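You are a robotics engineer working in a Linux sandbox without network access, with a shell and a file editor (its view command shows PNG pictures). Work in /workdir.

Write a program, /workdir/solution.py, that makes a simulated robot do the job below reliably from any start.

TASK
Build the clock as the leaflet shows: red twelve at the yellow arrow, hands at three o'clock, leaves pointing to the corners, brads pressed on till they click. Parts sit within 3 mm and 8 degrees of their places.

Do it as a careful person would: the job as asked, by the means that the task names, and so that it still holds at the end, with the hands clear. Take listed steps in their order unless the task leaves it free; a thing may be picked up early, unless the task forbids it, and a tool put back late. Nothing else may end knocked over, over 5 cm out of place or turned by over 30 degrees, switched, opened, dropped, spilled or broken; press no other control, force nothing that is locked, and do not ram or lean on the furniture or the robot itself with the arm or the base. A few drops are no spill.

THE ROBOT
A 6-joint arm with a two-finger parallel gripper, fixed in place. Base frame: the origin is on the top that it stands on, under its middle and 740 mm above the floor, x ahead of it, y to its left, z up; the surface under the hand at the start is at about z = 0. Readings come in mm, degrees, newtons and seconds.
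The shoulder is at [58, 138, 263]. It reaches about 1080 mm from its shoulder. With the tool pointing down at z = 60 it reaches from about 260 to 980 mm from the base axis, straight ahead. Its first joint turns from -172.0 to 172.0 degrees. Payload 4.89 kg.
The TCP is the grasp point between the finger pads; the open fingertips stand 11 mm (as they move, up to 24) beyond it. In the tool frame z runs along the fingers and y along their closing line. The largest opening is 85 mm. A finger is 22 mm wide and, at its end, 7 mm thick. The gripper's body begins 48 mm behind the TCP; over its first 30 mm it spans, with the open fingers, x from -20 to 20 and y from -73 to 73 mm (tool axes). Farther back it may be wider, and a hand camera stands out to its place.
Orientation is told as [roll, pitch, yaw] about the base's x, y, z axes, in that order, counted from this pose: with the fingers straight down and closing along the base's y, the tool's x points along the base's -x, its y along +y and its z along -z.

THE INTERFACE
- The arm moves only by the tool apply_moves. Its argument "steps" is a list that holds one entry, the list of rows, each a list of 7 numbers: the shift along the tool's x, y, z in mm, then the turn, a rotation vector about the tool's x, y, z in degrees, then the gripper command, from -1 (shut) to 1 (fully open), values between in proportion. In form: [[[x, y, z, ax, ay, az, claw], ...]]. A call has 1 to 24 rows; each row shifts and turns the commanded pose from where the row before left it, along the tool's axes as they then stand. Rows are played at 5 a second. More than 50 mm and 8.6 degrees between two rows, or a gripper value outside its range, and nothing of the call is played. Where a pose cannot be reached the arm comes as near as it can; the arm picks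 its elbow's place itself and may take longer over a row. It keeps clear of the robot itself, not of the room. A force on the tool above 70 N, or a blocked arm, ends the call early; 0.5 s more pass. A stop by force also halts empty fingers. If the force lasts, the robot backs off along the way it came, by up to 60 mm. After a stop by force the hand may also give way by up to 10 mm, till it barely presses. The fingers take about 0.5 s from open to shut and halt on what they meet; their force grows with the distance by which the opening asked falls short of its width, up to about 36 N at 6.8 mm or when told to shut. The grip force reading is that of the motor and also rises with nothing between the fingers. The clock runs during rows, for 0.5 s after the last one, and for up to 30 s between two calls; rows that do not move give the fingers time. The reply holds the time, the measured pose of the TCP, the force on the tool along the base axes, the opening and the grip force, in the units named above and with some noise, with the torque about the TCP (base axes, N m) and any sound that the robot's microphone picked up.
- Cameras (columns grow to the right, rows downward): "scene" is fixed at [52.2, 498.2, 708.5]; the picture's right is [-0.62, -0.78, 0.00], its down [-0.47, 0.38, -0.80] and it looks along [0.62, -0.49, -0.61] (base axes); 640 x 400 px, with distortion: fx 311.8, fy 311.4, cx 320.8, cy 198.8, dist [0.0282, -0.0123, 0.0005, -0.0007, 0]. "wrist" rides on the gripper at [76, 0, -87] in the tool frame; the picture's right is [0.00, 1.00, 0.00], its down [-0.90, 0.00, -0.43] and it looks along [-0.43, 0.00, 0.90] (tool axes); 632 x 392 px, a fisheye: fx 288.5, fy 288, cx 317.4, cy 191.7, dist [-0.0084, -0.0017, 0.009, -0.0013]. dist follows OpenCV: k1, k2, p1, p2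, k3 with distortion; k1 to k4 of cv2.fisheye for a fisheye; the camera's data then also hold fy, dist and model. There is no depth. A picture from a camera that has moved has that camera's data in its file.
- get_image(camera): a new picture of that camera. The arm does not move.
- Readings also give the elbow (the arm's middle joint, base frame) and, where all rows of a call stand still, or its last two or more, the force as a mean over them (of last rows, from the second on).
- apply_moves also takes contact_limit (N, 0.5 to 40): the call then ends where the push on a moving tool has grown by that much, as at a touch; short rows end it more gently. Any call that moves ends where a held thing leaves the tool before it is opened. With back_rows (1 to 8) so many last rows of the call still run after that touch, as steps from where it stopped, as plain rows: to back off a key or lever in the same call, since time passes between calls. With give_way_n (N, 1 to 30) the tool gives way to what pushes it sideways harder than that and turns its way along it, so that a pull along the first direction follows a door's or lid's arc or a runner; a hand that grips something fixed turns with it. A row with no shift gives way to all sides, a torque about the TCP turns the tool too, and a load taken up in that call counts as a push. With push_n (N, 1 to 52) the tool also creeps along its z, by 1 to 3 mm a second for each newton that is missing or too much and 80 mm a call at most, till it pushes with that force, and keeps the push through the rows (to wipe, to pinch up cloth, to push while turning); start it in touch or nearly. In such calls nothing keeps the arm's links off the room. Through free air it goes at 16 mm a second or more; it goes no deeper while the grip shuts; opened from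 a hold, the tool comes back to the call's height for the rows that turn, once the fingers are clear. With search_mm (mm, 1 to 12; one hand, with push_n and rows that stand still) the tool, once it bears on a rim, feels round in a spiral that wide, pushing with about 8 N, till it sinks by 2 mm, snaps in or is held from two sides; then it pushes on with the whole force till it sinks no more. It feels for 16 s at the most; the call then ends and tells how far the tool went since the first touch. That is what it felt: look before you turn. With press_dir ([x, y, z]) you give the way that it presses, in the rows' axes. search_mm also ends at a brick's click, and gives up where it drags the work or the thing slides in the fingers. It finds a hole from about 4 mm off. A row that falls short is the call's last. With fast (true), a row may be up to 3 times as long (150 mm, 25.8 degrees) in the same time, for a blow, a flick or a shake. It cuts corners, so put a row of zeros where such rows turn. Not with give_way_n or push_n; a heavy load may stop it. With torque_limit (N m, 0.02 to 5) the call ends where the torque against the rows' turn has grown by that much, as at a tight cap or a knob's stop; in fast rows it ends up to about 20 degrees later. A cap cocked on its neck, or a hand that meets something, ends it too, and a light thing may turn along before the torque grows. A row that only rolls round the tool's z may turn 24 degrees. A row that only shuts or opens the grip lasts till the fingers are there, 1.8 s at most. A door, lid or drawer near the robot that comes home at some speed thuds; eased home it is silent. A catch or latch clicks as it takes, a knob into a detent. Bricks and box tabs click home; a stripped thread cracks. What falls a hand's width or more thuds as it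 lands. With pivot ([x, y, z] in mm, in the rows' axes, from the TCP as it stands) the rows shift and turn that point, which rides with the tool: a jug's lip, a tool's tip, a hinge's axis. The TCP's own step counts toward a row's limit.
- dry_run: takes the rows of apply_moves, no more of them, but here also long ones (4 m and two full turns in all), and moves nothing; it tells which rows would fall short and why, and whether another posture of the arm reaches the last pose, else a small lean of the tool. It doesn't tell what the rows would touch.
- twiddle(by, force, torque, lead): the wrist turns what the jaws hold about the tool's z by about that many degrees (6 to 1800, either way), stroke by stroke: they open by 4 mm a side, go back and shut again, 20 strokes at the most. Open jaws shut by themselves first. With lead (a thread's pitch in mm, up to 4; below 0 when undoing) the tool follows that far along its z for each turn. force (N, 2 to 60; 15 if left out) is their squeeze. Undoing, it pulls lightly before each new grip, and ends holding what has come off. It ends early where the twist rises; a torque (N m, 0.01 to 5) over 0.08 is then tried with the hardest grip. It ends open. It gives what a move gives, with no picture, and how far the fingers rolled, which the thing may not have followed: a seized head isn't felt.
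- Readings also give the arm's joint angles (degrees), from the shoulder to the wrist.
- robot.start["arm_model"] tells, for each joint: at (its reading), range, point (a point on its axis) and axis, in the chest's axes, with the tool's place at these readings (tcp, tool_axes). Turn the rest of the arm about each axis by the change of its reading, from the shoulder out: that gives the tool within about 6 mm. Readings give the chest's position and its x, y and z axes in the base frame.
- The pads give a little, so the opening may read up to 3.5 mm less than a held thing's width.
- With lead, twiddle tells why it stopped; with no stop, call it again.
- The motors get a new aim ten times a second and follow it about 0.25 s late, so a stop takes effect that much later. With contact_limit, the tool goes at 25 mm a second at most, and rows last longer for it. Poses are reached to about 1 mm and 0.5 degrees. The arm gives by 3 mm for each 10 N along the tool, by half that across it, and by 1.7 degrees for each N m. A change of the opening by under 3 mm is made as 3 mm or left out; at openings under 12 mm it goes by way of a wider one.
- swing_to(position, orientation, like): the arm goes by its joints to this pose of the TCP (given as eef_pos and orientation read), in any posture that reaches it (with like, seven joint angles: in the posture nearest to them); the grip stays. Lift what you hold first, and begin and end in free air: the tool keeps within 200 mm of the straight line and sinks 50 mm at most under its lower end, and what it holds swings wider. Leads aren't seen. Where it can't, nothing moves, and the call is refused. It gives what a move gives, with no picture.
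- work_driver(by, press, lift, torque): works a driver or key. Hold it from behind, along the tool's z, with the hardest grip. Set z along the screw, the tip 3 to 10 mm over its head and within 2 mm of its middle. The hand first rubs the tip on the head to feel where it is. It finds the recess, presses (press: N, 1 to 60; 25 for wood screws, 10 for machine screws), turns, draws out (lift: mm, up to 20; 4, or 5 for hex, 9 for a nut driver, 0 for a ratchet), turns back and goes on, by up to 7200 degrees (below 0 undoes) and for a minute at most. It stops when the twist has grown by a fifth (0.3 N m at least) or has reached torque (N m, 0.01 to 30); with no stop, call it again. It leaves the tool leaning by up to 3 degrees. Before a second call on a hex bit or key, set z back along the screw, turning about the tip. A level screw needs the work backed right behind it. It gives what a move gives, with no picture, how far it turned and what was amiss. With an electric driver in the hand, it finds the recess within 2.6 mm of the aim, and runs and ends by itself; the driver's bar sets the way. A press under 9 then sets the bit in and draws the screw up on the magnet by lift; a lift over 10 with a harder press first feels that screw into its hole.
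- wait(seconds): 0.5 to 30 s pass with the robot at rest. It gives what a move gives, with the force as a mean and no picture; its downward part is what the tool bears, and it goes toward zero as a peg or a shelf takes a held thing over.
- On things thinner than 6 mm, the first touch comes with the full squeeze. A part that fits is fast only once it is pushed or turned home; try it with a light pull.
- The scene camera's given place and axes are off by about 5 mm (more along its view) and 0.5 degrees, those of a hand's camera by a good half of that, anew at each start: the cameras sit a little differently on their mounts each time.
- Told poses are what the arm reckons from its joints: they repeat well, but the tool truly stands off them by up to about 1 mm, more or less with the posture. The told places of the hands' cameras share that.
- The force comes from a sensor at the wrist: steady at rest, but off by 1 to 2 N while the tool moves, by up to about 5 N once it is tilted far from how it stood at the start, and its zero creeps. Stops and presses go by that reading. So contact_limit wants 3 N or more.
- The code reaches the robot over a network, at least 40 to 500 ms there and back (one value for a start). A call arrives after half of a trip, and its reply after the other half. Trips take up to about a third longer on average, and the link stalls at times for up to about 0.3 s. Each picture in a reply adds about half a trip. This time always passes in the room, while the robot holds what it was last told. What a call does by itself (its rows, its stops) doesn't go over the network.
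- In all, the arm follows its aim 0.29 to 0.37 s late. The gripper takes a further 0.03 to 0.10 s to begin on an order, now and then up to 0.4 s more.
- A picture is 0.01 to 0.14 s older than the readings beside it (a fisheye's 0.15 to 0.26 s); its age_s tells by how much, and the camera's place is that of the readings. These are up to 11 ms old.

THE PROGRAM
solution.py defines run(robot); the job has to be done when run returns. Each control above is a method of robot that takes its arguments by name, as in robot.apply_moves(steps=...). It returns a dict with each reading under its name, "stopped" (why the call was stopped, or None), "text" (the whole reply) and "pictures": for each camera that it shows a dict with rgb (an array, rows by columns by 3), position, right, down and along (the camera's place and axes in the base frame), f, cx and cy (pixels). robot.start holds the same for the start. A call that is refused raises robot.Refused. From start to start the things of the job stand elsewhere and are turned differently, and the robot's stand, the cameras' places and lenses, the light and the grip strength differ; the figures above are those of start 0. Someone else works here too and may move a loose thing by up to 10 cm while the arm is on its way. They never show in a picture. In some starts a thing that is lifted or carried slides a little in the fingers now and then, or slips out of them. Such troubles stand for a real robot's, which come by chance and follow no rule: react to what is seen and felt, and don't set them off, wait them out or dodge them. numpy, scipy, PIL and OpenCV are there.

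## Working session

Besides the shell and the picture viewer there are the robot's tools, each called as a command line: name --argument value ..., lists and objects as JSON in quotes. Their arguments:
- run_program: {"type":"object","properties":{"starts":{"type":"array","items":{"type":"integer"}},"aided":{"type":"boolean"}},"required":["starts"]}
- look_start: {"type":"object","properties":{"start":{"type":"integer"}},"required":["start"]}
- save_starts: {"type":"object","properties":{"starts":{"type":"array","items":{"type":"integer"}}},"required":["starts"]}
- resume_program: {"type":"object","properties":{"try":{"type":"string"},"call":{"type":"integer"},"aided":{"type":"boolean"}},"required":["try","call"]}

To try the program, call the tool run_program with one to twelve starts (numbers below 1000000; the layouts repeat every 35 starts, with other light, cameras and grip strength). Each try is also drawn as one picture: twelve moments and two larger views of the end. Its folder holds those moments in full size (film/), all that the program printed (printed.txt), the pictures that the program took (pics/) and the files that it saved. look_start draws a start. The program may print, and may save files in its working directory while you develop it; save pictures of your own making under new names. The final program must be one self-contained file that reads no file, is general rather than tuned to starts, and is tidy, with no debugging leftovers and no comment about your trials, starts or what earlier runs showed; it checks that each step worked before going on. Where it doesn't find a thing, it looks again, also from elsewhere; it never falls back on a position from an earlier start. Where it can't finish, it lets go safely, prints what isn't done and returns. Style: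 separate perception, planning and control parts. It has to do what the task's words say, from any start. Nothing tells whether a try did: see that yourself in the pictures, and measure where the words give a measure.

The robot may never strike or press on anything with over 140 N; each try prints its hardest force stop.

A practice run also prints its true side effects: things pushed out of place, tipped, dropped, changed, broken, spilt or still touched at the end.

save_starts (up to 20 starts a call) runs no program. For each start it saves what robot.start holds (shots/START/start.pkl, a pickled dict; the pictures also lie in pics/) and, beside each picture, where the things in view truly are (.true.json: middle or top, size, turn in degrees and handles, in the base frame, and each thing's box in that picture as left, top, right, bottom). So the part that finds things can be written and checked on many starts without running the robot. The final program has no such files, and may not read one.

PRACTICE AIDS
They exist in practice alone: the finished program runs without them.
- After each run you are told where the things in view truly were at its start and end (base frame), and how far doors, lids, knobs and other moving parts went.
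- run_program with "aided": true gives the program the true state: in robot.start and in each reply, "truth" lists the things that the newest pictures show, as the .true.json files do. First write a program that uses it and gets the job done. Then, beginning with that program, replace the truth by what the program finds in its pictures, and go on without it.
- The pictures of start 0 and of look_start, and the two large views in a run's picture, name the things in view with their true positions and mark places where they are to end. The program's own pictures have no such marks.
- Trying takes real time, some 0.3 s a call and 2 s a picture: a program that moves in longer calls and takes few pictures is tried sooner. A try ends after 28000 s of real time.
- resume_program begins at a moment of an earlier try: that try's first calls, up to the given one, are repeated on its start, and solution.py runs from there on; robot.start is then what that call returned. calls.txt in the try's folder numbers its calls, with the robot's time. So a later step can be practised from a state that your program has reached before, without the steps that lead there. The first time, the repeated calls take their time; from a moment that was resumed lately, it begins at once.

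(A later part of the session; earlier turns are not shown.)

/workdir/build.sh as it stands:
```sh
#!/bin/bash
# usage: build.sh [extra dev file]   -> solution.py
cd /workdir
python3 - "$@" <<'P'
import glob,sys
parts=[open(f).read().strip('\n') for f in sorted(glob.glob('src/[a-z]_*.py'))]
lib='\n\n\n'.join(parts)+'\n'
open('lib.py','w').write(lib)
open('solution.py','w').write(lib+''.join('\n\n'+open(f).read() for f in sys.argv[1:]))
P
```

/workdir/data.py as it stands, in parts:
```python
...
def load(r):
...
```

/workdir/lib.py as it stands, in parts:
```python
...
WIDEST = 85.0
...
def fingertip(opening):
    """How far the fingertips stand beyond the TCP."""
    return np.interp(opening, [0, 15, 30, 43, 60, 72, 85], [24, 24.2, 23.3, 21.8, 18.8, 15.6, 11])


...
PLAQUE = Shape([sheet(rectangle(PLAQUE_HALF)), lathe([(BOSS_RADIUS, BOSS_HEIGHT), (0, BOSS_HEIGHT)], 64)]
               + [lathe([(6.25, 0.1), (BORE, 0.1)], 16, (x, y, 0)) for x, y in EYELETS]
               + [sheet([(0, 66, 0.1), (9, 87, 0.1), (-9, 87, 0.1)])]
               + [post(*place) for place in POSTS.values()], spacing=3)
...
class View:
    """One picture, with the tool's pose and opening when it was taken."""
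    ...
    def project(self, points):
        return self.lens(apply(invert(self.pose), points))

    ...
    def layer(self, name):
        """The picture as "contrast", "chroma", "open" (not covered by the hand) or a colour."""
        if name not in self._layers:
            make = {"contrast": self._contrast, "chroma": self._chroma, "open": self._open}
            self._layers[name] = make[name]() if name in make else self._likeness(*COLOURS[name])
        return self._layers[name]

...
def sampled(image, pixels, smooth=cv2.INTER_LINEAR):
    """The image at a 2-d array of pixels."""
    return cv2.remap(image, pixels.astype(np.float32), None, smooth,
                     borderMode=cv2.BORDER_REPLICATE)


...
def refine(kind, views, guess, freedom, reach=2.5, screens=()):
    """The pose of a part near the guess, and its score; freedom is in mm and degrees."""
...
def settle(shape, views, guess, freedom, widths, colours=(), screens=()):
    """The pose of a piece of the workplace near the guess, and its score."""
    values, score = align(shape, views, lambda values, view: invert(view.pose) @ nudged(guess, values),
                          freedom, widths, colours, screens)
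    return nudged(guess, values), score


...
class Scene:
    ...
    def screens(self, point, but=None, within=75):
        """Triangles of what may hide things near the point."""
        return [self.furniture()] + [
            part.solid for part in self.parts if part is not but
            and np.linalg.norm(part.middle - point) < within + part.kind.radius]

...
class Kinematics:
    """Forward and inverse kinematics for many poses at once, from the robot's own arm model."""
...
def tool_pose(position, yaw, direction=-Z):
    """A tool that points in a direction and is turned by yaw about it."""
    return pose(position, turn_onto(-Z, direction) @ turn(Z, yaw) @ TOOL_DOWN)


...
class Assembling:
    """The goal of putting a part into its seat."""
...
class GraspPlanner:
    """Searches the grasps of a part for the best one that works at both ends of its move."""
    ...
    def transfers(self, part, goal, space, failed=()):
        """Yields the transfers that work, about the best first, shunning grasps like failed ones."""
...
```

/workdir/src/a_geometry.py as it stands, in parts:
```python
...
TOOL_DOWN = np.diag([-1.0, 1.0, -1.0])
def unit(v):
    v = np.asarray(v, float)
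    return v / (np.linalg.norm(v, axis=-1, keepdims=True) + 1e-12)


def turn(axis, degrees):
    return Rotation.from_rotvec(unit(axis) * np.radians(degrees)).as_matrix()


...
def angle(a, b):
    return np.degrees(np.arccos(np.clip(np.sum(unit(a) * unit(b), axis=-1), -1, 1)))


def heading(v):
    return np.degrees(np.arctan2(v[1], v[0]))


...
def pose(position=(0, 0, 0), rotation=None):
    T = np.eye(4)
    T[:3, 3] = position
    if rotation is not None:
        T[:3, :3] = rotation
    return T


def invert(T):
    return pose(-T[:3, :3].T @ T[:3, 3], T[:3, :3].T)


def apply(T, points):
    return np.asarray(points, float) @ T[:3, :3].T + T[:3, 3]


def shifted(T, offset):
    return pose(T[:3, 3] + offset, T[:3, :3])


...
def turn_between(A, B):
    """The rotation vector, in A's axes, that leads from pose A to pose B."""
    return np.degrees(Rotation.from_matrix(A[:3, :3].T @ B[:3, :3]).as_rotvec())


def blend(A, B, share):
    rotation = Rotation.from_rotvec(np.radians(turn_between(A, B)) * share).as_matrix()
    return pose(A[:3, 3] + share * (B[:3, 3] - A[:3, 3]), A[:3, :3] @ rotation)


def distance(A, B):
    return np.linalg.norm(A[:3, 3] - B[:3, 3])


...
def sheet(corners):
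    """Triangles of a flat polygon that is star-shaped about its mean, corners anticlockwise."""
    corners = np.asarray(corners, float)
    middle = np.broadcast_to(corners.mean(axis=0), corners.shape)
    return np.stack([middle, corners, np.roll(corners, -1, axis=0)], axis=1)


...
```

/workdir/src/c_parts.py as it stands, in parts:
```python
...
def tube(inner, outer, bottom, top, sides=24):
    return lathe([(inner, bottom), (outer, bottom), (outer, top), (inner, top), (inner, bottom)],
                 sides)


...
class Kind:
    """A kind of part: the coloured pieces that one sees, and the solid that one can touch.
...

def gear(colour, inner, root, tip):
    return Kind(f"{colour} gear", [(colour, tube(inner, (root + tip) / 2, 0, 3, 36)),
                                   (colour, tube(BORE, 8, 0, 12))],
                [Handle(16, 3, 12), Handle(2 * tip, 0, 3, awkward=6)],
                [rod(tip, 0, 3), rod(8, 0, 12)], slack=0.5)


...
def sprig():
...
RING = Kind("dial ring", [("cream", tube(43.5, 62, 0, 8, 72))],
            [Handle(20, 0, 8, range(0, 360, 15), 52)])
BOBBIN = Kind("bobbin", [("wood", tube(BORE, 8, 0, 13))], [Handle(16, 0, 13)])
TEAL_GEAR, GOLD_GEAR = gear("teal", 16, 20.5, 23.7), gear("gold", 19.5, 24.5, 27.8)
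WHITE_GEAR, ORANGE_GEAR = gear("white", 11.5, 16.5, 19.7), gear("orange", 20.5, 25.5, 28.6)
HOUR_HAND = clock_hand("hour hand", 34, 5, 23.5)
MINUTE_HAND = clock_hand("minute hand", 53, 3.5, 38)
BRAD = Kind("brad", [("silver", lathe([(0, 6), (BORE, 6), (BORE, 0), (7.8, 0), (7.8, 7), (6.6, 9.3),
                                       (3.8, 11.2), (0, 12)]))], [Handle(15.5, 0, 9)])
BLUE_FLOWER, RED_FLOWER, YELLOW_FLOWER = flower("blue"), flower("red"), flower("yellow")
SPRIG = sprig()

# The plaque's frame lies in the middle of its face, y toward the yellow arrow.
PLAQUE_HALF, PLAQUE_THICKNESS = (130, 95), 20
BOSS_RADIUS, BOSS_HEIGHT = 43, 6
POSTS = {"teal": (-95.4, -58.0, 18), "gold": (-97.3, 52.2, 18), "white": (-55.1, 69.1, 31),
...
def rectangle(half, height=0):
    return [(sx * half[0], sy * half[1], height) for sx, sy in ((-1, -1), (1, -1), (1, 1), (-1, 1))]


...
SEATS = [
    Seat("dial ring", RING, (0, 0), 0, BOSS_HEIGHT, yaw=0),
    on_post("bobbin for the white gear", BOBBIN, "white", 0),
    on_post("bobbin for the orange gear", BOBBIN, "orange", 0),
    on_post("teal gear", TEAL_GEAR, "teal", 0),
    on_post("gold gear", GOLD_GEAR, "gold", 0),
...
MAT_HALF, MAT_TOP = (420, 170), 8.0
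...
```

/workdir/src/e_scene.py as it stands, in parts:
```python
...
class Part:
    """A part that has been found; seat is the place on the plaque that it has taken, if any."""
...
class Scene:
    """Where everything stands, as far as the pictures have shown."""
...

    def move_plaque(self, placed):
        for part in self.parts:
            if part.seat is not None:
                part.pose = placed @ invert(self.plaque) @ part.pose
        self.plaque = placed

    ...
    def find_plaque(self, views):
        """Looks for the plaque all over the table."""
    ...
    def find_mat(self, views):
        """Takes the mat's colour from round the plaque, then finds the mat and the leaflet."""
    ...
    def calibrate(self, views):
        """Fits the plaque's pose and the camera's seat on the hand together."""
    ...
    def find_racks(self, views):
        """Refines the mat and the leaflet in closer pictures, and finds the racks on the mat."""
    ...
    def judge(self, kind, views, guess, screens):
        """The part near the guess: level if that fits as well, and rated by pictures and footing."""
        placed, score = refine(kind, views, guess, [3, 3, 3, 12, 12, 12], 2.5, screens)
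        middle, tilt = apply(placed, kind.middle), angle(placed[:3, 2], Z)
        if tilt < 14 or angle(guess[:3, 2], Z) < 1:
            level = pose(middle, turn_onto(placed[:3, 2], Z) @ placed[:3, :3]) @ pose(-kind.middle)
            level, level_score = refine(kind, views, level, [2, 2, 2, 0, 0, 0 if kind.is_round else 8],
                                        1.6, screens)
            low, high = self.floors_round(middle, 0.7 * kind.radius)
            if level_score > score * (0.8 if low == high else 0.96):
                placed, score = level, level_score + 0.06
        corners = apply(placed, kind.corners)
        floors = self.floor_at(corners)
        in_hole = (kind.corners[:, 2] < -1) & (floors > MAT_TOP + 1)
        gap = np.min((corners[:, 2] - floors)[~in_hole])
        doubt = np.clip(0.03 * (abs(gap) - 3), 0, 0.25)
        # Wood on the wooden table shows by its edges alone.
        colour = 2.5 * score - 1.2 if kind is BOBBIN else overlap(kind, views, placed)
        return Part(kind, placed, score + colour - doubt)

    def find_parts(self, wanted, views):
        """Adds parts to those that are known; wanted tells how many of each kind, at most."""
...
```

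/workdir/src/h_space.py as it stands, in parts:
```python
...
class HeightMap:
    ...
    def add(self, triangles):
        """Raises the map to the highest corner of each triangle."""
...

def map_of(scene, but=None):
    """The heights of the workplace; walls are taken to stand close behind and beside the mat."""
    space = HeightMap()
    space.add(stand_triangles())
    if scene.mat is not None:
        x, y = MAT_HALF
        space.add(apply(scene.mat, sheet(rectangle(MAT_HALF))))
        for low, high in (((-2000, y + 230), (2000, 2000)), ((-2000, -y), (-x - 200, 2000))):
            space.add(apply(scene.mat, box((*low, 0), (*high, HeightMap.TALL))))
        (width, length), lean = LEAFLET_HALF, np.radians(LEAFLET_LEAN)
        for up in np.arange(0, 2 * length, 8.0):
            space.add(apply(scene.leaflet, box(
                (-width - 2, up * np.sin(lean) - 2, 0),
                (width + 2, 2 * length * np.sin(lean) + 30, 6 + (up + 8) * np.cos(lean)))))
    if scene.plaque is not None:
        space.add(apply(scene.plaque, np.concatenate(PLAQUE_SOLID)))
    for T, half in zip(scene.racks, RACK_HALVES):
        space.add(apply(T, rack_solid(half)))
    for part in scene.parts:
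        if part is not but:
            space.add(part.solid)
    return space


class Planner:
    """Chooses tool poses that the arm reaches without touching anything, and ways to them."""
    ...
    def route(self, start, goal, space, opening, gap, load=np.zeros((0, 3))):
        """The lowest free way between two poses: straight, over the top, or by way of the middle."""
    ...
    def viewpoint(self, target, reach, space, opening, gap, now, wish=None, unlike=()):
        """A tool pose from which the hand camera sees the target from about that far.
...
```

```bash
cd /workdir
cat > src/k_arm.py <<'E'
# ======================================================================================
# Control: moving the arm and the jaws.
# ======================================================================================

class Arm:
    """Plays lists of tool poses on the robot and keeps its latest readings."""

    ROWS_PER_CALL = 24
    STEP, TURN = 46.0, 8.2

    def __init__(self, robot):
        self.robot = robot
        self.reply = robot.start
        self.claw = float(np.clip(2 * robot.start["opening"] / WIDEST - 1, -1, 1))

    @property
    def tool(self):
        rotation = Rotation.from_euler("xyz", self.reply["orientation"], degrees=True)
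        return pose(self.reply["eef_pos"], rotation.as_matrix() @ TOOL_DOWN)

    @property
    def opening(self):
        return self.reply["opening"]

    @property
    def force(self):
        return np.array(self.reply["force"])

    @property
    def stopped(self):
        return bool(self.reply["stopped"]) or any("out of reach" in key for key in self.reply)

    def rows(self, poses, step=STEP):
        """The rows that lead from the present pose through these, each within the limits."""
        rows, last = [], self.tool
        for goal in poses:
            start = last
            count = int(max(distance(start, goal) / step,
                            np.linalg.norm(turn_between(start, goal)) / self.TURN)) + 1
            for k in range(1, count + 1):
                T = blend(start, goal, k / count)
                shift = last[:3, :3].T @ (T[:3, 3] - last[:3, 3])
                rows.append([*map(float, shift), *map(float, turn_between(last, T)), self.claw])
                last = T
        return rows

    def still(self, count):
        return [[0.0] * 6 + [self.claw]] * count

    def play(self, rows, **options):
        """Plays the rows; False if the robot stopped on the way."""
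        for first in range(0, len(rows), self.ROWS_PER_CALL):
            self.reply = self.robot.apply_moves(steps=[rows[first:first + self.ROWS_PER_CALL]],
                                                **options)
            if self.stopped:
                return False
        return True

    def move(self, poses, step=STEP, rest=2, **options):
        return self.play(self.rows(poses, step) + self.still(rest), **options)

    def set_opening(self, opening):
        self.claw = float(np.clip(2 * opening / WIDEST - 1, -1, 1))
        return self.play(self.still(4))

    def picture(self, camera):
        reply = self.robot.get_image(camera="wrist")
        return View(camera, reply["pictures"]["wrist"], self.tool, self.opening)
E
cat > src/m_scout.py <<'E'
# ======================================================================================
# Looking about: taking the hand camera where the scene needs it.
# ======================================================================================

class Trouble(Exception):
    """A step has not worked."""


class Scout:
    """Moves the empty hand about and keeps the scene up to date."""

    SURVEY = ([(x, -100) for x in (300, 120, -120, -330)]
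              + [(x, 40) for x in (-420, -270, -120, 120, 270, 420)]
              + [(x, 185) for x in (420, 290, 150, 0, -150, -290, -420)])

    def __init__(self, arm, planner, scene):
        self.arm, self.planner, self.scene = arm, planner, scene

    def picture(self):
        return self.arm.picture(self.scene.camera)

    def travel(self, goal, space, gap=12, load=np.zeros((0, 3))):
        """Takes the tool to the goal by a free way; False if there is none or it is cut short."""
        way = self.planner.route(self.arm.tool, goal, space, self.arm.opening, gap, load)
        return way is not None and self.arm.move(way)

    def look_at(self, target, reach, space, gap=14, wish=None, unlike=()):
        """A list with a picture of the target from about that far, or an empty one."""
        places = self.planner.viewpoint(target, reach, space, self.arm.opening, gap, self.arm.tool,
                                        wish, unlike)
        for place in itertools.islice(places, 5):
            if self.travel(place, space, gap):
                return [self.picture()]
        return []

    def survey(self):
        """Finds the workplace, calibrates the camera on the plaque and finds the parts."""
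        scene, arm = self.scene, self.arm
        arm.move([shifted(arm.tool, (335 - arm.tool[2, 3]) * Z)])
        overview = []
        for bearing in (30, -10, -50):
            place = self.planner.kinematics.points[0] * (1, 1, 0) + turn(Z, bearing) @ X * 420 + 335 * Z
            if self.travel(tool_pose(place, bearing), map_of(scene)):
                overview.append(self.picture())
        if not (scene.find_plaque(overview) and scene.find_mat(overview)):
            raise Trouble("the plaque and the mat are not to be seen")
        space, middle, close = map_of(scene, blanket=True), scene.plaque[:3, 3], []
        for yaw, back, tilt in ((-120, 87, 0), (-90, 122, 25), (-40, 122, 0), (0, 122, 30),
                                (40, 87, 0), (90, 122, 25), (120, 87, 0)):
            yaw += heading(middle)
            direction = turn(Z, yaw) @ turn(Y, -tilt) @ -Z
            if self.travel(tool_pose(middle - back * direction, yaw, direction), space, 25):
                close.append(self.picture())
        if not scene.calibrate(close):
            raise Trouble("the camera could not be calibrated on the plaque")
        views = [view for spot in self.SURVEY for view in self.look_at(
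            apply(scene.mat, (*spot, 2)), 235, space, 15, -Z + 0.15 * scene.mat[:3, 1])]
        scene.find_racks(views + close)
        scene.find_parts(scene.missing(), views)
E
python3 - <<'E'
import re
p='/workdir/src/h_space.py'; s=open(p).read()
s=s.replace('''def map_of(scene, but=None):
    """The heights of the workplace; walls are taken to stand close behind and beside the mat."""''','''def map_of(scene, but=None, blanket=False):
    """The heights of the workplace; walls are taken to stand close behind and beside the mat.

    With a blanket, parts are taken to lie anywhere."""''')
s=s.replace('''        space.add(apply(scene.mat, sheet(rectangle(MAT_HALF))))
''','''        space.add(apply(scene.mat, sheet(rectangle(MAT_HALF + scene.BORDER, 37) if blanket
                                         else rectangle(MAT_HALF))))
''')
open(p,'w').write(s)
p='/workdir/src/e_scene.py'; s=open(p).read()
s=s.replace('''    def move_plaque(self, placed):''','''    def missing(self):
        """How many parts of each kind are still to be found."""
        counts = {kind: sum(seat.kind is kind for seat in SEATS)
                  - sum(part.kind is kind for part in self.parts) for kind in KINDS}
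        return {kind: count for kind, count in counts.items() if count > 0}

    def move_plaque(self, placed):''')
s=s.replace('''        return Part(kind, placed, score + colour - doubt)
''','''        return Part(kind, placed, score + colour - doubt)
''')
s+='''

def turned_to_twelve(views, ring):
    """The ring's pose with its y toward the red twelve, or None if that doesn't show."""
    around = np.radians(np.arange(360.0))
    band = apply(ring, np.arange(46, 60, 0.5)[:, None, None] * np.stack(
        [np.cos(around), np.sin(around), 0 * around], axis=1) + 8 * Z)
    redness, looks = np.zeros(360), np.full(360, 1e-3)
    for view in views:
        pixels = view.project(band)
        shown = sampled(view.layer("open"), pixels).min(axis=0) > 0.9
        if shown.any():
            red = sampled(view.layer("chroma"), pixels)[..., 0].mean(axis=0)
            redness += shown * (red - np.median(red[shown]))
            looks += shown
    redness = ndimage.gaussian_filter1d(redness / looks, 4, mode="wrap")
    twelve = redness.argmax()
    if redness[twelve] < 0.1 or np.take(looks, range(twelve - 10, twelve + 11), mode="wrap").min() < 1:
        return None
    return ring @ pose(rotation=turn(Z, twelve - 90))
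'''
open(p,'w').write(s)
p='/workdir/src/c_parts.py'; s=open(p).read()
s=s.replace('''SPRIG = sprig()
''','''SPRIG = sprig()
# The most striking kinds come first, so that duller ones are not sought where they lie.
KINDS = [RING, ORANGE_GEAR, GOLD_GEAR, TEAL_GEAR, BLUE_FLOWER, RED_FLOWER, YELLOW_FLOWER, SPRIG,
         WHITE_GEAR, MINUTE_HAND, HOUR_HAND, BOBBIN, BRAD]
''')
s=s.replace('''def gear(colour, inner, root, tip):
    return Kind(f"{colour} gear", [(colour, tube(inner, (root + tip) / 2, 0, 3, 36)),''','''def gear(colour, inner, outer, tip):
    return Kind(f"{colour} gear", [(colour, tube(inner, outer, 0, 3, 36)),''')
s=s.replace('''gear("teal", 16, 20.5, 23.7), gear("gold", 19.5, 24.5, 27.8)''','''gear("teal", 16, 22.1, 23.7), gear("gold", 19.5, 26.2, 27.8)''')
s=s.replace('''gear("white", 11.5, 16.5, 19.7), gear("orange", 20.5, 25.5, 28.6)''','''gear("white", 11.5, 18.1, 19.7), gear("orange", 20.5, 27, 28.6)''')
open(p,'w').write(s)
E
cat > dev_hooks.py <<'E'
import pickle, base64, time
np.set_printoptions(suppress=True, linewidth=170, precision=2)
class Dev:
    calls=0; views=[]; start=None; verbose=False; truth=None
class Counted:
    def __init__(self, robot):
        self._r=robot; self.start=robot.start; self.Refused=robot.Refused
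    def __getattr__(self, name):
        f=getattr(self._r,name)
        def call(**k):
            Dev.calls+=1; r=f(**k)
            if r.get('truth'): Dev.truth=r['truth']['things'] if isinstance(r['truth'],dict) else r['truth']
            if name!='get_image':
                extra={a:b for a,b in r.items() if a not in ('stopped','text','time_s','eef_pos','orientation','force','ft_torque','opening','finger_force','joint angles','elbow','chest position','chest axes','pictures','truth')}
                if Dev.verbose or extra or r['stopped']:
                    print('   #%d'%Dev.calls,{a:b for a,b in k.items() if a!='steps'} or '',r['eef_pos'],'F',r['force'],'op',r['opening'],r['finger_force'],(r['stopped'] or '')[:70],extra or '')
            return r
        return call
_picture=Arm.picture
def picture(self,camera):
    v=_picture(self,camera); Dev.views.append((Dev.calls,v.tool,v.opening)); v.number=Dev.calls; return v
Arm.picture=picture
def dump_scene(S):
    return dict(plaque=S.plaque,mat=S.mat,leaflet=S.leaflet,racks=S.racks,seat=S.camera.seat,chroma=S.camera.mat_chroma,
        parts=[(p.kind.name,p.pose,p.quality,p.seat and p.seat.name) for p in S.parts])
def load_scene(d,S):
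    S.plaque,S.mat,S.leaflet,S.racks,S.camera.seat,S.camera.mat_chroma=(d[k] for k in ('plaque','mat','leaflet','racks','seat','chroma'))
    KK={k.name:k for k in KINDS}; SS={s.name:s for s in SEATS}; S.parts=[]
    for n,p,q,s in d['parts']:
        S.parts.append(Part(KK[n],p,q)); S.parts[-1].seat=SS.get(s)
    return S
CKS={}
def checkpoint(name,S,arm):
    CKS[Dev.calls]=dict(dump_scene(S),name=name,claw=arm.claw,start={k:Dev.start[k] for k in ('arm_model','chest position','chest axes')})
    pickle.dump((CKS,Dev.views),open('ck.pkl','wb')); print('== #%d %s t=%.0f cpu=%.0f'%(Dev.calls,name,arm.reply['time_s'],time.process_time()))
def setup(robot):
    robot=Counted(robot); arm=Arm(robot); S=Scene(); Dev.start=robot.start
    if 'STATE' in globals():
        Dev.calls,d=pickle.loads(base64.b64decode(STATE)); load_scene(d,S); Dev.start=d['start']; arm.claw=d['claw']
    return robot,arm,Planner(Kinematics(Dev.start)),S
E
cat > mk.py <<'E'
# mk.py dev_file [run call]
import sys,subprocess,pickle,base64
files=['dev_hooks.py']
if len(sys.argv)>2:
    C,_=pickle.load(open(f'runs/{sys.argv[2]}/ck.pkl','rb')); n=int(sys.argv[3])
    open('dev_state.py','w').write('STATE=%r\n'%base64.b64encode(pickle.dumps((n,C[n]))).decode()); files.append('dev_state.py')
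subprocess.run(['./build.sh',*files,sys.argv[1]])
E
cat > dev_x.py <<'E'
def run(robot):
    robot,arm,P,S=setup(robot); scout=Scout(arm,P,S)
    scout.survey(); arm.play(arm.still(1)); checkpoint('survey',S,arm)
    for p in S.parts: print(p.kind.name,p.middle,round(p.tilt),round(p.quality,2))
    print(S.plaque[:3,3],S.camera.seat[:3,3])
E
python3 mk.py dev_x.py; python3 -c "import solution"
```

```text
(no output)
```

run_program --starts '[2]'

```text
start 2: the program ran to its end; ended at 129 s after 54 calls; force stops 0; side effects: none; picture: runs/012_start2/film.png
truly, at the start (base frame, mm): clock plaque middle [442.0, 53.0, 35.0], turned -135.0 degrees; cream dial ring middle [283.0, -120.0, 12.0], turned -95.0 degrees; short hour hand middle [565.0, 218.0, 13.0], turned -45.0 degrees; long minute hand middle [632.0, 285.0, 12.0], turned -45.0 degrees; gold gear middle [682.0, 95.0, 14.0], turned -135.0 degrees; teal gear middle [619.0, 159.0, 14.0], turned -135.0 degrees; orange gear middle [801.0, 92.0, 10.0], turned 66.0 degrees; wooden bobbin middle [725.0, 176.0, 15.0], turned -49.0 degrees; white gear middle [822.0, 240.0, 14.0], turned -67.0 degrees; wooden bobbin middle [740.0, 231.0, 15.0], turned 14.0 degrees; red cast flower middle [385.0, -216.0, 28.0], turned -135.0 degrees; yellow cast flower middle [323.0, -377.0, 16.0], turned 35.0 degrees; red cast flower middle [354.0, -309.0, 24.0], turned 159.0 degrees; blue cast flower middle [435.0, -166.0, 28.0], turned -135.0 degrees; green leaf sprig middle [173.0, -193.0, 26.0], turned 135.0 degrees; green leaf sprig middle [223.0, -243.0, 26.0], turned 135.0 degrees
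truly, at the end (base frame, mm): clock plaque middle [442.0, 53.0, 35.0], turned -135.0 degrees; cream dial ring middle [283.0, -120.0, 12.0], turned -95.0 degrees; short hour hand middle [565.0, 218.0, 13.0], turned -45.0 degrees; long minute hand middle [632.0, 285.0, 12.0], turned -45.0 degrees; gold gear middle [682.0, 95.0, 14.0], turned -135.0 degrees; teal gear middle [619.0, 159.0, 14.0], turned -135.0 degrees; orange gear middle [801.0, 92.0, 10.0], turned 66.0 degrees; wooden bobbin middle [725.0, 176.0, 15.0], turned -49.0 degrees; white gear middle [822.0, 240.0, 14.0], turned -67.0 degrees; wooden bobbin middle [740.0, 231.0, 15.0], turned 14.0 degrees; silver brad middle [618.0, 56.0, 14.0], turned 93.0 degrees; silver brad middle [599.0, 10.0, 14.0], turned -102.0 degrees; silver brad middle [553.0, 3.0, 14.0], turned 156.0 degrees; silver brad middle [531.0, -70.0, 14.0], turned -135.0 degrees; silver brad middle [482.0, -66.0, 14.0], turned -53.0 degrees; clock leaflet middle [654.0, -159.0, 133.0], turned -135.0 degrees
]}
   #36  [325.7, -212.9, 154.1] F [0.1, -0.1, 0.0] op 85.2 0.1  {'mean force': [-0.5, -0.62, -0.08], "joints allow a turn about the tool's z of": [190.0, -150.0]}
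   #38  [220.2, -320.9, 153.7] F [0.0, -0.1, 0.1] op 85.2 0.0  {'mean force': [-0.26, -0.52, 0.02], "joints allow a turn about the tool's z of": [210.0, -130.0]}
   #40  [322.8, -422.4, 154.7] F [-0.4, 0.1, -0.3] op 85.2 0.0  {'mean force': [0.17, -0.7, 0.02], "joints allow a turn about the tool's z of": [200.0, -140.0]}
   #42  [414.2, -330.9, 154.7] F [-0.1, -0.7, -0.1] op 85.2 0.0  {'mean force': [0.12, -0.22, -0.15], "joints allow a turn about the tool's z of": [190.0, -160.0]}
   #44  [486.2, -204.1, 134.7] F [-0.6, -1.6, -0.7] op 85.2 0.1  {'mean force': [-0.05, -1.02, -0.71], "joints allow a turn about the tool's z of": [170.0, -170.0]}
   #46  [591.8, -98.5, 135.0] F [-0.1, -1.8, -0.9] op 85.2 0.1  {'mean force': [0.18, -1.1, -0.73], "joints allow a turn about the tool's z of": [150.0, -190.0]}
   #48  [726.1, -19.7, 155.1] F [-0.3, -0.4, -0.8] op 85.2 0.1  {'mean force': [0.18, -0.37, -0.25], "joints allow a turn about the tool's z of": [140.0, -200.0]}
   #50  [824.8, 78.1, 153.8] F [-0.3, -0.8, 0.0] op 85.2 0.0  {'mean force': [0.01, -0.34, 0.0], "joints allow a turn about the tool's z of": [130.0, -210.0]}
   #52  [917.5, 170.4, 155.4] F [0.0, -0.9, -0.2] op 85.2 0.0  {'mean force': [0.04, -0.34, 0.25], "joints allow a turn about the tool's z of": [120.0, -220.0]}
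   #54  [917.5, 170.4, 155.3] F [-0.4, -0.7, 0.0] op 85.2 0.0  {'mean force': [-0.42, -0.79, -0.12], "joints allow a turn about the tool's z of": [120.0, -220.0]}
== #54 survey t=128 cpu=47
dial ring [ 282.44 -120.38   12.14] 0 0.96
orange gear [800.69  92.29  10.75] 0 1.0
gold gear [682.37  95.58  14.75] 0 1.04
teal gear [617.86 158.95  15.09] 0 1.21
blue flower [ 433.98 -166.44   33.92] 0 1.39
red flower [ 384.4  -215.83   34.76] 0 1.49
red flower [ 353.26 -309.11   30.58] 0 1.47
yellow flower [ 322.48 -376.94   22.95] 0 1.3
leaf sprig [ 225.87 -240.11   29.9 ] 0 1.4
leaf sprig [ 176.56 -190.6    29.82] 0 1.34
white gear [821.14 239.23  13.88] 0 1.22
minute hand [614.46 268.22  11.31] 0 1.09
hour hand [554.49 208.14  11.74] 0 1.01
bobbin [739.49 230.98  14.49] 0 1.46
bobbin [724.06 175.86  14.07] 0 1.11
brad [530.36 -70.08  14.87] 0 1.06
brad [554.06   3.04  14.82] 84 1.02
brad [618.02  56.17  16.48] 42 0.99
brad [598.2   10.35  15.79] 18 0.98
brad [480.51 -67.25  16.34] 0 0.95
[441.33  52.52  27.74] [ 1.28 -1.56 -2.99]
```

```bash
cd /workdir && sed -i "s/'chest axes','pictures','truth')/'chest axes','pictures','truth','mean force',\"joints allow a turn about the tool's z of\")/" dev_hooks.py && cat > dev_x.py <<'E'
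def run(robot):
    robot,arm,P,S=setup(robot); scout=Scout(arm,P,S); G=GraspPlanner(P); Dev.verbose=True
    def reach(T,**k):
        arm.move([T],**k); print('     err',arm.tool[:3,3]-T[:3,3],turn_between(T,arm.tool))
    def do(seat,p,off=0):
        sp=map_of(S,p); t=next(G.transfers(p,Assembling(seat,S.plaque),sp))
        print(seat.name,t.width,t.gap,t.short,'tipz',apply(t.grasp,(0,0,fingertip(t.width))))
        arm.set_opening(t.width+2*t.gap)
        pre=p.pose@t.grasp@pose(-32*Z); scout.travel(pre,map_of(S)); print('     err',arm.tool[:3,3]-pre[:3,3])
        if seat is SEATS[1]:
            for k in range(3): arm.play(arm.still(2))
            for k in range(3): reach(pre)
        v=scout.picture(); T,sc=refine(p.kind,[v],p.pose,[2,2,.4,0,0,0],2.5,S.screens(p.middle,p)); print('refined',T[:3,3]-p.pose[:3,3],sc); p.pose=T
        reach(p.pose@t.grasp,step=5,contact_limit=6); reach(p.pose@t.grasp)
        arm.set_opening(0); g=invert(p.pose)@arm.tool
        arm.move([shifted(arm.tool,25*Z)])
        hover=shifted(t.goal@g,(seat.entry+8)*Z); scout.travel(hover,sp,10,apply(invert(g),p.kind.corners))
        v=scout.picture(); old=S.plaque
        S.move_plaque(settle(PLAQUE,[v],S.plaque,[3,3,.5,0,0,1],(2.5,1.5,1,.5,.3),(),[q.solid for q in S.parts if q.seat]+[apply(arm.tool@invert(g),p.kind.solid)])[0]); print('plaque',S.plaque[:3,3]-old[:3,3],turn_between(old,S.plaque))
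        T0=arm.tool@invert(g); T,sc=refine(p.kind,[v],T0,[2,2,.5,3,3,0]); print('in hand',(invert(arm.tool)@T)[:3,3]-(invert(arm.tool)@T0)[:3,3],angle(T[:3,2],Z),sc)
        g=invert(T)@arm.tool; goal=S.plaque@invert(old)@t.goal; goal=shifted(goal,off*X)
        tool=shifted(arm.tool,goal[:3,3]-T[:3,3])
        reach(shifted(tool,(seat.entry+3)*Z)); reach(shifted(tool,(seat.entry+3)*Z))
        reach(shifted(tool,-12*Z),step=2.5,contact_limit=6); print('height',(invert(S.plaque)@arm.tool@invert(g))[:3,3]-seat.pose[:3,3])
        if p.kind is BRAD:
            scout.picture()
            for n in (15,30,50):
                arm.play(arm.still(8),push_n=n); print('height',(invert(S.plaque)@arm.tool@invert(g))[:3,3]-seat.pose[:3,3]); print(arm.reply['text'][-300:])
            arm.move([shifted(arm.tool,3*Z)])
        arm.set_opening(t.width+7); arm.move([arm.tool@pose(-35*Z)])
        p.pose=goal; p.seat=seat; v=scout.picture()
        T,sc=refine(p.kind,[v],p.pose,[1,1,4,0,0,0],4,S.screens(p.middle,p)); print('seated',(invert(S.plaque)@T)[:3,3]-seat.pose[:3,3],sc)
    for n,off in ((1,0),(2,1.5),(3,0),(4,0),(5,0),(7,0),(8,0),(9,0),(13,0)):
        seat=SEATS[n]; p=[p for p in S.parts if p.kind is seat.kind and not p.seat][0]
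        if p.kind is BRAD:
            p.pose=pose((*p.middle[:2],8))
            arm.set_opening(85); scout.look_at(p.middle,110,map_of(S),5,unit((1,0,-1))); scout.look_at(p.middle,110,map_of(S),5,unit((0,1,-.6)))
        do(seat,p,off)
    checkpoint('end',S,arm)
E
python3 mk.py dev_x.py 012_start2 54
```

```text
(no output)
```

resume_program --try "012_start2" --call 54

```text
start 2: the program ran to its end; ended at 455 s after 165 calls; force stops 1, the hardest at 79 N; side effects: none; picture: runs/013_start2/film.png
truly, at the start (base frame, mm): clock plaque middle [442.0, 53.0, 35.0], turned -135.0 degrees; cream dial ring middle [283.0, -120.0, 12.0], turned -95.0 degrees; short hour hand middle [565.0, 218.0, 13.0], turned -45.0 degrees; long minute hand middle [632.0, 285.0, 12.0], turned -45.0 degrees; gold gear middle [682.0, 95.0, 14.0], turned -135.0 degrees; teal gear middle [619.0, 159.0, 14.0], turned -135.0 degrees; orange gear middle [801.0, 92.0, 10.0], turned 66.0 degrees; wooden bobbin middle [725.0, 176.0, 15.0], turned -49.0 degrees; white gear middle [822.0, 240.0, 14.0], turned -67.0 degrees; wooden bobbin middle [740.0, 231.0, 15.0], turned 14.0 degrees; red cast flower middle [385.0, -216.0, 28.0], turned -135.0 degrees; yellow cast flower middle [323.0, -377.0, 16.0], turned 35.0 degrees; red cast flower middle [354.0, -309.0, 24.0], turned 159.0 degrees; blue cast flower middle [435.0, -166.0, 28.0], turned -135.0 degrees; green leaf sprig middle [173.0, -193.0, 26.0], turned 135.0 degrees; green leaf sprig middle [223.0, -243.0, 26.0], turned 135.0 degrees
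truly, at the end (base frame, mm): clock plaque middle [454.0, 52.0, 35.0], turned -133.0 degrees; cream dial ring middle [283.0, -120.0, 12.0], turned -95.0 degrees; short hour hand middle [445.0, 42.0, 42.0], turned 131.0 degrees; long minute hand middle [470.0, 35.0, 49.0], turned -137.0 degrees; gold gear middle [559.0, 86.0, 34.0], turned -124.0 degrees; teal gear middle [477.0, 160.0, 34.0], turned -133.0 degrees; orange gear middle [802.0, 92.0, 10.0], turned 66.0 degrees; wooden bobbin middle [513.0, 118.0, 34.0], turned -49.0 degrees; white gear middle [542.0, 44.0, 36.0], turned -85.0 degrees; wooden bobbin middle [781.0, 267.0, 14.0], turned 45.0 degrees; red cast flower middle [385.0, -216.0, 28.0], turned -135.0 degrees; blue cast flower middle [435.0, -166.0, 28.0], turned -135.0 degrees; green leaf sprig middle [173.0, -193.0, 26.0], turned 135.0 degrees; silver brad middle [618.0, 56.0, 14.0], turned 93.0 degrees; silver brad middle [599.0, 10.0, 14.0], turned -102.0 degrees; silver brad middle [553.0, 3.0, 14.0], turned 156.0 degrees
7 -0.94 -0.01] 0.2504843790977991 0.05297081423045655
   #209  [443.9, 51.4, 111.3] F [-0.4, -1.1, -0.3] op 0.0 16.4  {'stops so far': '1, the hardest at 79 N'}
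     err [0.33 0.19 0.69] [0. 0. 0.]
   #210  [443.1, 50.4, 110.9] F [-0.5, -0.8, -0.2] op 0.0 17.1  {'stops so far': '1, the hardest at 79 N'}
     err [-0.47 -0.81  0.29] [0. 0. 0.]
   #211 {'contact_limit': 6} [443.2, 52.0, 86.4] F [0.0, -0.9, 0.1] op 0.0 17.3 stopped in row 12: the force on the tool changed by as much as was ask {'stops so far': '1, the hardest at 79 N', 'stopped in row 12': "the force on the tool changed by as much as was asked; the commanded pose now lies on the row's line, as far along as the tool got"}
     err [-0.37  0.79 -0.21] [0. 0. 0.]
height [ -0.27  -0.84 -12.21]
   #213 {'push_n': 15} [443.2, 52.0, 86.1] F [-4.5, -0.1, 15.1] op 0.0 16.7  {'stops so far': '1, the hardest at 79 N'}
height [ -0.37  -0.7  -12.51]
rce: 16.7
joint angles: [-11.0, 12.3, 0.0, 141.0, 153.2, 92.4, -25.9]
elbow: [150.0, -10.2, 678.0]
joints allow a turn about the tool's z of: [200.0, -150.0]
chest position: [-0.1, 0.1, 263.0]
chest axes: [[1.0, 0.0, 0.0002], [0.0, 1.0, 0.0], [-0.0002, 0.0, 1.0]]
stops so far: 1, the hardest at 79 N
   #214 {'push_n': 30} [443.1, 52.0, 85.9] F [-8.7, 0.2, 30.0] op 0.0 17.5  {'stops so far': '1, the hardest at 79 N'}
height [ -0.39  -0.63 -12.71]
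.5
joint angles: [-11.0, 12.3, 0.0, 141.2, 153.7, 92.4, -25.9]
elbow: [150.0, -10.2, 678.0]
joints allow a turn about the tool's z of: [200.0, -150.0]
chest position: [-0.2, 0.1, 263.0]
chest axes: [[1.0, 0.0, 0.0005], [0.0, 1.0, 0.0001], [-0.0005, -0.0001, 1.0]]
stops so far: 1, the hardest at 79 N
   #215 {'push_n': 50} [443.1, 52.0, 85.9] F [-13.1, 0.8, 47.9] op 0.0 16.7  {'stops so far': '1, the hardest at 79 N'}
height [ -0.62  -0.42 -12.71]
.7
joint angles: [-11.0, 12.4, 0.0, 141.4, 154.3, 92.3, -26.0]
elbow: [151.2, -10.1, 678.0]
joints allow a turn about the tool's z of: [200.0, -150.0]
chest position: [-0.3, 0.1, 263.0]
chest axes: [[1.0, 0.0, 0.0007], [0.0, 1.0, 0.0001], [-0.0007, -0.0001, 1.0]]
stops so far: 1, the hardest at 79 N
   #216  [443.2, 52.0, 85.9] F [-7.6, 1.8, 37.4] op 0.0 17.1  {'stops so far': '1, the hardest at 79 N'}
   #217  [443.0, 52.0, 86.3] F [-0.1, -0.7, -0.3] op 22.8 0.2  {'stops so far': '1, the hardest at 79 N'}
   #218  [443.3, 53.1, 106.8] F [-0.3, -0.7, -0.7] op 22.8 0.0  {'stops so far': '1, the hardest at 79 N'}
seated [0.34 0.83 3.78] 0.072261517247024
== #219 end t=455 cpu=9
```

```bash
cd /workdir && sed -e "s/{'stops so far[^}]*}//; s/stopped in row \([0-9]*\): the force.*/TOUCH \1/" runs/013_start2/printed.txt | cut -c1-150 | head -120
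```

```text
bobbin for the white gear 16 5.5 0.0 tipz [0. 0. 2.]
   #55  [917.4, 170.5, 155.5] F [-0.6, -0.7, -0.1] op 26.8 0.1  
   #56  [739.6, 230.1, 65.8] F [0.3, -0.5, 0.1] op 26.8 0.0  
     err [ 0.11 -0.88 -0.33]
   #57  [739.6, 230.0, 65.7] F [0.1, -0.4, 0.4] op 26.8 0.0  
   #58  [739.6, 230.0, 65.7] F [0.4, -0.7, 0.5] op 26.8 0.1  
   #59  [739.6, 230.0, 65.7] F [0.4, -0.4, 0.2] op 26.8 0.0  
   #60  [739.2, 230.9, 66.9] F [0.0, -0.4, 0.4] op 26.8 0.0  
     err [-0.29 -0.08  0.77] [-0.1   0.   -0.21]
   #61  [740.2, 231.4, 65.8] F [-0.2, -0.4, 0.6] op 26.8 0.0  
     err [ 0.71  0.42 -0.33] [ 0.5  -0.1   0.29]
   #62  [739.4, 231.0, 65.7] F [-0.1, -0.4, 0.0] op 26.8 0.2  
     err [-0.09  0.02 -0.43] [-0.1  -0.    0.29]
refined [0.85 0.47 0.03] 0.014362283376407516
   #64 {'contact_limit': 6} [739.3, 230.9, 34.9] F [-0.3, -0.8, 0.6] op 26.8 0.1  
     err [-1.04 -0.55  0.74] [ 0.    0.4  -0.21]
   #65  [740.6, 232.7, 33.6] F [-0.6, -0.4, 0.1] op 26.8 0.1  
     err [ 0.26  1.25 -0.56] [-0.   -0.1  -0.21]
   #66  [740.6, 232.7, 33.6] F [-0.7, -0.6, 0.1] op 0.0 16.4  
   #67  [740.9, 232.5, 59.0] F [-0.3, 0.1, -0.6] op 0.0 16.8  
   #68  [529.2, 43.8, 91.4] F [0.0, 0.0, 0.3] op 0.0 16.7  
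plaque [-0.02  0.1  -0.05] [-0.  0.  0.]
in hand [0. 0. 0.] 0.29999956617830453 0.0
   #70  [529.1, 43.9, 88.2] F [-0.3, -0.1, 0.4] op 0.0 16.8  
     err [-0.68 -0.02  0.79] [0. 0. 0.]
   #71  [530.4, 44.2, 87.0] F [-0.5, -0.5, 0.0] op 0.0 17.1  
     err [ 0.62  0.28 -0.41] [0. 0. 0.]
   #72 {'contact_limit': 6} [530.5, 43.7, 83.4] F [-0.1, 0.0, 0.9] op 0.0 16.7 TOUCH 4
     err [ 0.72 -0.22 41.99] [0. 0. 0.]
height [-0.38  0.7  29.99]
   #73  [530.5, 43.7, 83.4] F [-0.4, -0.5, 0.3] op 22.8 0.0  
   #74  [530.3, 43.5, 118.1] F [0.0, -0.5, -0.6] op 22.8 0.0  
seated [ 0.22  0.31 -0.38] 0.04466576985494777
bobbin for the orange gear 16 5.5 0.0 tipz [0. 0. 3.]
   #76  [530.4, 43.5, 118.0] F [-0.3, -0.5, -0.6] op 26.8 0.0  
   #77  [723.9, 176.2, 66.5] F [-0.7, -0.4, 0.0] op 26.8 0.1  
     err [-0.16  0.34 -0.21]
refined [ 0.41 -0.12 -0.11] 0.725744975200296
   #79 {'contact_limit': 6} [724.7, 175.6, 34.2] F [-0.7, -0.5, 0.4] op 26.8 0.0  
     err [ 0.23 -0.14 -0.4 ] [-0.   -0.2  -0.25]
   #80  [724.8, 175.6, 34.2] F [-0.5, -0.5, 0.3] op 26.8 0.0  
     err [ 0.33 -0.14 -0.4 ] [-0.   -0.2  -0.25]
   #81  [725.0, 175.6, 35.3] F [-0.3, -0.6, 0.3] op 14.8 21.1  
   #82  [724.5, 175.4, 60.0] F [-0.2, -0.2, -0.5] op 14.8 20.4  
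   #83  [502.4, 118.9, 95.3] F [-0.5, -0.4, 0.4] op 14.8 21.0  
plaque [-0.04 -0.08  0.22] [ 0.   -0.   -0.03]
in hand [-1.65 -0.32  0.01] 2.2251309668608203 0.6695564309316685
   #85  [502.1, 116.4, 90.3] F [-0.5, -0.3, 0.2] op 14.8 20.8  
     err [-0.04 -0.67  0.44] [0. 0. 0.]
   #86  [501.9, 117.4, 89.4] F [-0.3, -0.8, 0.0] op 14.8 21.0  
     err [-0.24  0.33 -0.46] [0. 0. 0.]
   #87 {'contact_limit': 6} [501.9, 117.6, 54.2] F [-0.3, -0.5, 0.9] op 14.8 21.0 TOUCH 17
     err [-0.24  0.53 10.34] [0. 0. 0.]
height [-1.27  0.52 -1.66]
   #88  [501.9, 117.6, 54.2] F [-0.5, -0.8, 0.1] op 23.2 0.2  
   #89  [502.1, 117.8, 89.2] F [-0.3, -0.6, -0.4] op 23.2 0.1  
seated [-0.68 -0.07 -1.62] 0.6821223927643828
teal gear 16.0 5.5 0.0 tipz [0. 0. 5.]
   #91  [502.0, 117.8, 89.0] F [0.1, -0.5, -0.5] op 27.2 0.1  
   #92  [618.1, 158.2, 71.1] F [-0.8, -0.5, -0.3] op 27.2 0.1  
     err [ 0.24 -0.75  0.87]
refined [-0.35 -0.07 -0.05] 0.39392977510198446
   #94 {'contact_limit': 6} [617.8, 158.2, 38.3] F [-0.2, -0.2, 0.1] op 27.2 0.1  
     err [ 0.29 -0.68  0.13] [ 0.   -0.2   0.17]
   #95  [617.3, 159.3, 37.3] F [-0.6, -0.8, -0.1] op 27.2 0.0  
     err [-0.21  0.42 -0.87] [ 0.   -0.2   0.17]
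   #96  [617.4, 159.3, 37.5] F [-0.2, -0.4, 0.7] op 15.5 20.9  
   #97  [617.6, 159.0, 62.9] F [-0.2, -0.4, -0.5] op 15.5 20.7  
   #98  [466.7, 160.6, 81.8] F [-0.1, -0.3, 0.1] op 15.5 20.8  
plaque [-0.07  0.06  0.29] [-0.    0.    0.09]
in hand [0.15 2.13 0.05] 6.607828136755288 0.38831869838533534
   #100  [467.9, 160.1, 77.9] F [-0.5, -0.4, 0.2] op 15.5 21.3  
     err [0.21 0.58 0.14] [0. 0. 0.]
   #101  [468.3, 159.2, 77.9] F [-0.6, -0.3, 0.4] op 15.5 20.8  
     err [ 0.61 -0.32  0.14] [0. 0. 0.]
   #102 {'contact_limit': 6} [467.7, 159.3, 76.2] F [0.0, -0.4, -0.3] op 15.5 20.8 TOUCH 3
     err [ 0.01 -0.22 31.44] [0. 0. 0.]
height [ 0.13  0.19 19.44]
   #103  [467.8, 159.4, 76.3] F [-0.3, -0.4, -0.1] op 22.8 0.1  
   #104  [467.5, 159.3, 110.6] F [-0.2, -0.6, -0.5] op 22.8 0.1  
seated [ 3.14 -1.29  7.9 ] 0.39756931350084607
gold gear 16.0 5.5 0.0 tipz [0. 0. 5.]
   #106  [467.6, 159.3, 110.6] F [-0.3, -0.5, -0.5] op 26.8 0.1  
   #107  [682.6, 96.4, 69.0] F [-0.3, -0.2, 0.0] op 26.8 0.0  
     err [ 0.23  0.82 -0.89]
refined [-0.61  0.3  -0.03] 0.3239100882253122
   #109 {'contact_limit': 6} [682.2, 96.0, 38.8] F [-0.3, -0.2, 0.0] op 26.8 0.0  
     err [0.44 0.12 0.95] [-0.    0.1   0.41]
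   #110  [681.2, 95.5, 37.9] F [-0.2, -0.7, 0.1] op 26.8 0.0  
     err [-0.56 -0.38  0.05] [ 0.    0.1  -0.09]
   #111  [681.2, 95.5, 37.9] F [-0.1, -0.4, 0.1] op 16.0 20.9  
   #112  [681.7, 95.6, 62.8] F [-0.1, -0.6, -0.8] op 16.0 20.6  
   #113  [546.2, 84.6, 82.8] F [-0.4, 0.0, 0.1] op 16.0 20.8  
plaque [-0.18  0.05 -0.46] [ 0.   -0.   -0.15]
in hand [ 0.02  1.29 -0.01] 6.159213700083161 0.3273820930463434
   #115  [546.9, 82.8, 78.1] F [-0.1, -0.1, 0.1] op 16.0 21.0  
     err [ 0.32 -0.14  0.02] [0. 0. 0.]
   #116  [546.9, 82.8, 78.2] F [-0.3, -0.1, 0.3] op 16.0 21.5  
     err [ 0.32 -0.14  0.12] [0. 0. 0.]
   #117 {'contact_limit': 6} [546.4, 83.7, 57.5] F [-0.3, 0.2, 0.3] op 16.0 21.1 TOUCH 12
     err [-0.18  0.76 12.42] [0. 0. 0.]
height [-0.41 -0.66  0.42]
   #118  [545.8, 82.5, 57.4] F [-0.5, -0.1, 0.2] op 23.2 0.1  
   #119  [546.5, 82.7, 92.2] F [-0.2, 0.0, -0.6] op 23.2 0.1  
seated [ 3.53 -1.12  7.57] 0.38580601298362704
white gear 16.0 5.5 0.0 tipz [0. 0. 5.]
   #121  [546.5, 82.6, 92.1] F [-0.2, -0.1, -0.6] op 27.2 0.1  
   #122  [820.3, 239.7, 69.5] F [-0.6, -0.5, -0.3] op 27.2 0.0  
     err [-0.84  0.47  0.48]
refined [ 0.11  0.25 -0.02] 0.40652795443202977
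   #124 {'contact_limit': 6} [821.3, 238.9, 36.8] F [-0.2, -0.7, 0.0] op 27.2 0.0  
     err [ 0.05 -0.59 -0.2 ] [ 0.2   0.1  -0.05]
   #125  [821.3, 240.1, 36.8] F [0.0, -0.5, -0.1] op 27.2 0.0  
     err [ 0.05  0.61 -0.2 ] [-0.3   0.1  -0.05]
   #126  [821.2, 240.0, 36.8] F [-0.1, -0.6, 0.1] op 16.0 21.1  
   #127  [821.3, 240.0, 62.1] F [-0.1, 0.0, -0.5] op 16.0 21.0  
   #128  [528.5, 44.2, 94.9] F [-0.7, 0.0, -0.1] op 16.0 20.5  
plaque [0.1  0.13 0.09] [-0.    0.    0.06]
in hand [-0.75  0.77  0.25] 0.17295179297568455 0.4012845090581124
   #130  [529.1, 42.3, 91.0] F [-0.4, -0.2, 0.2] op 16.0 20.5  
```

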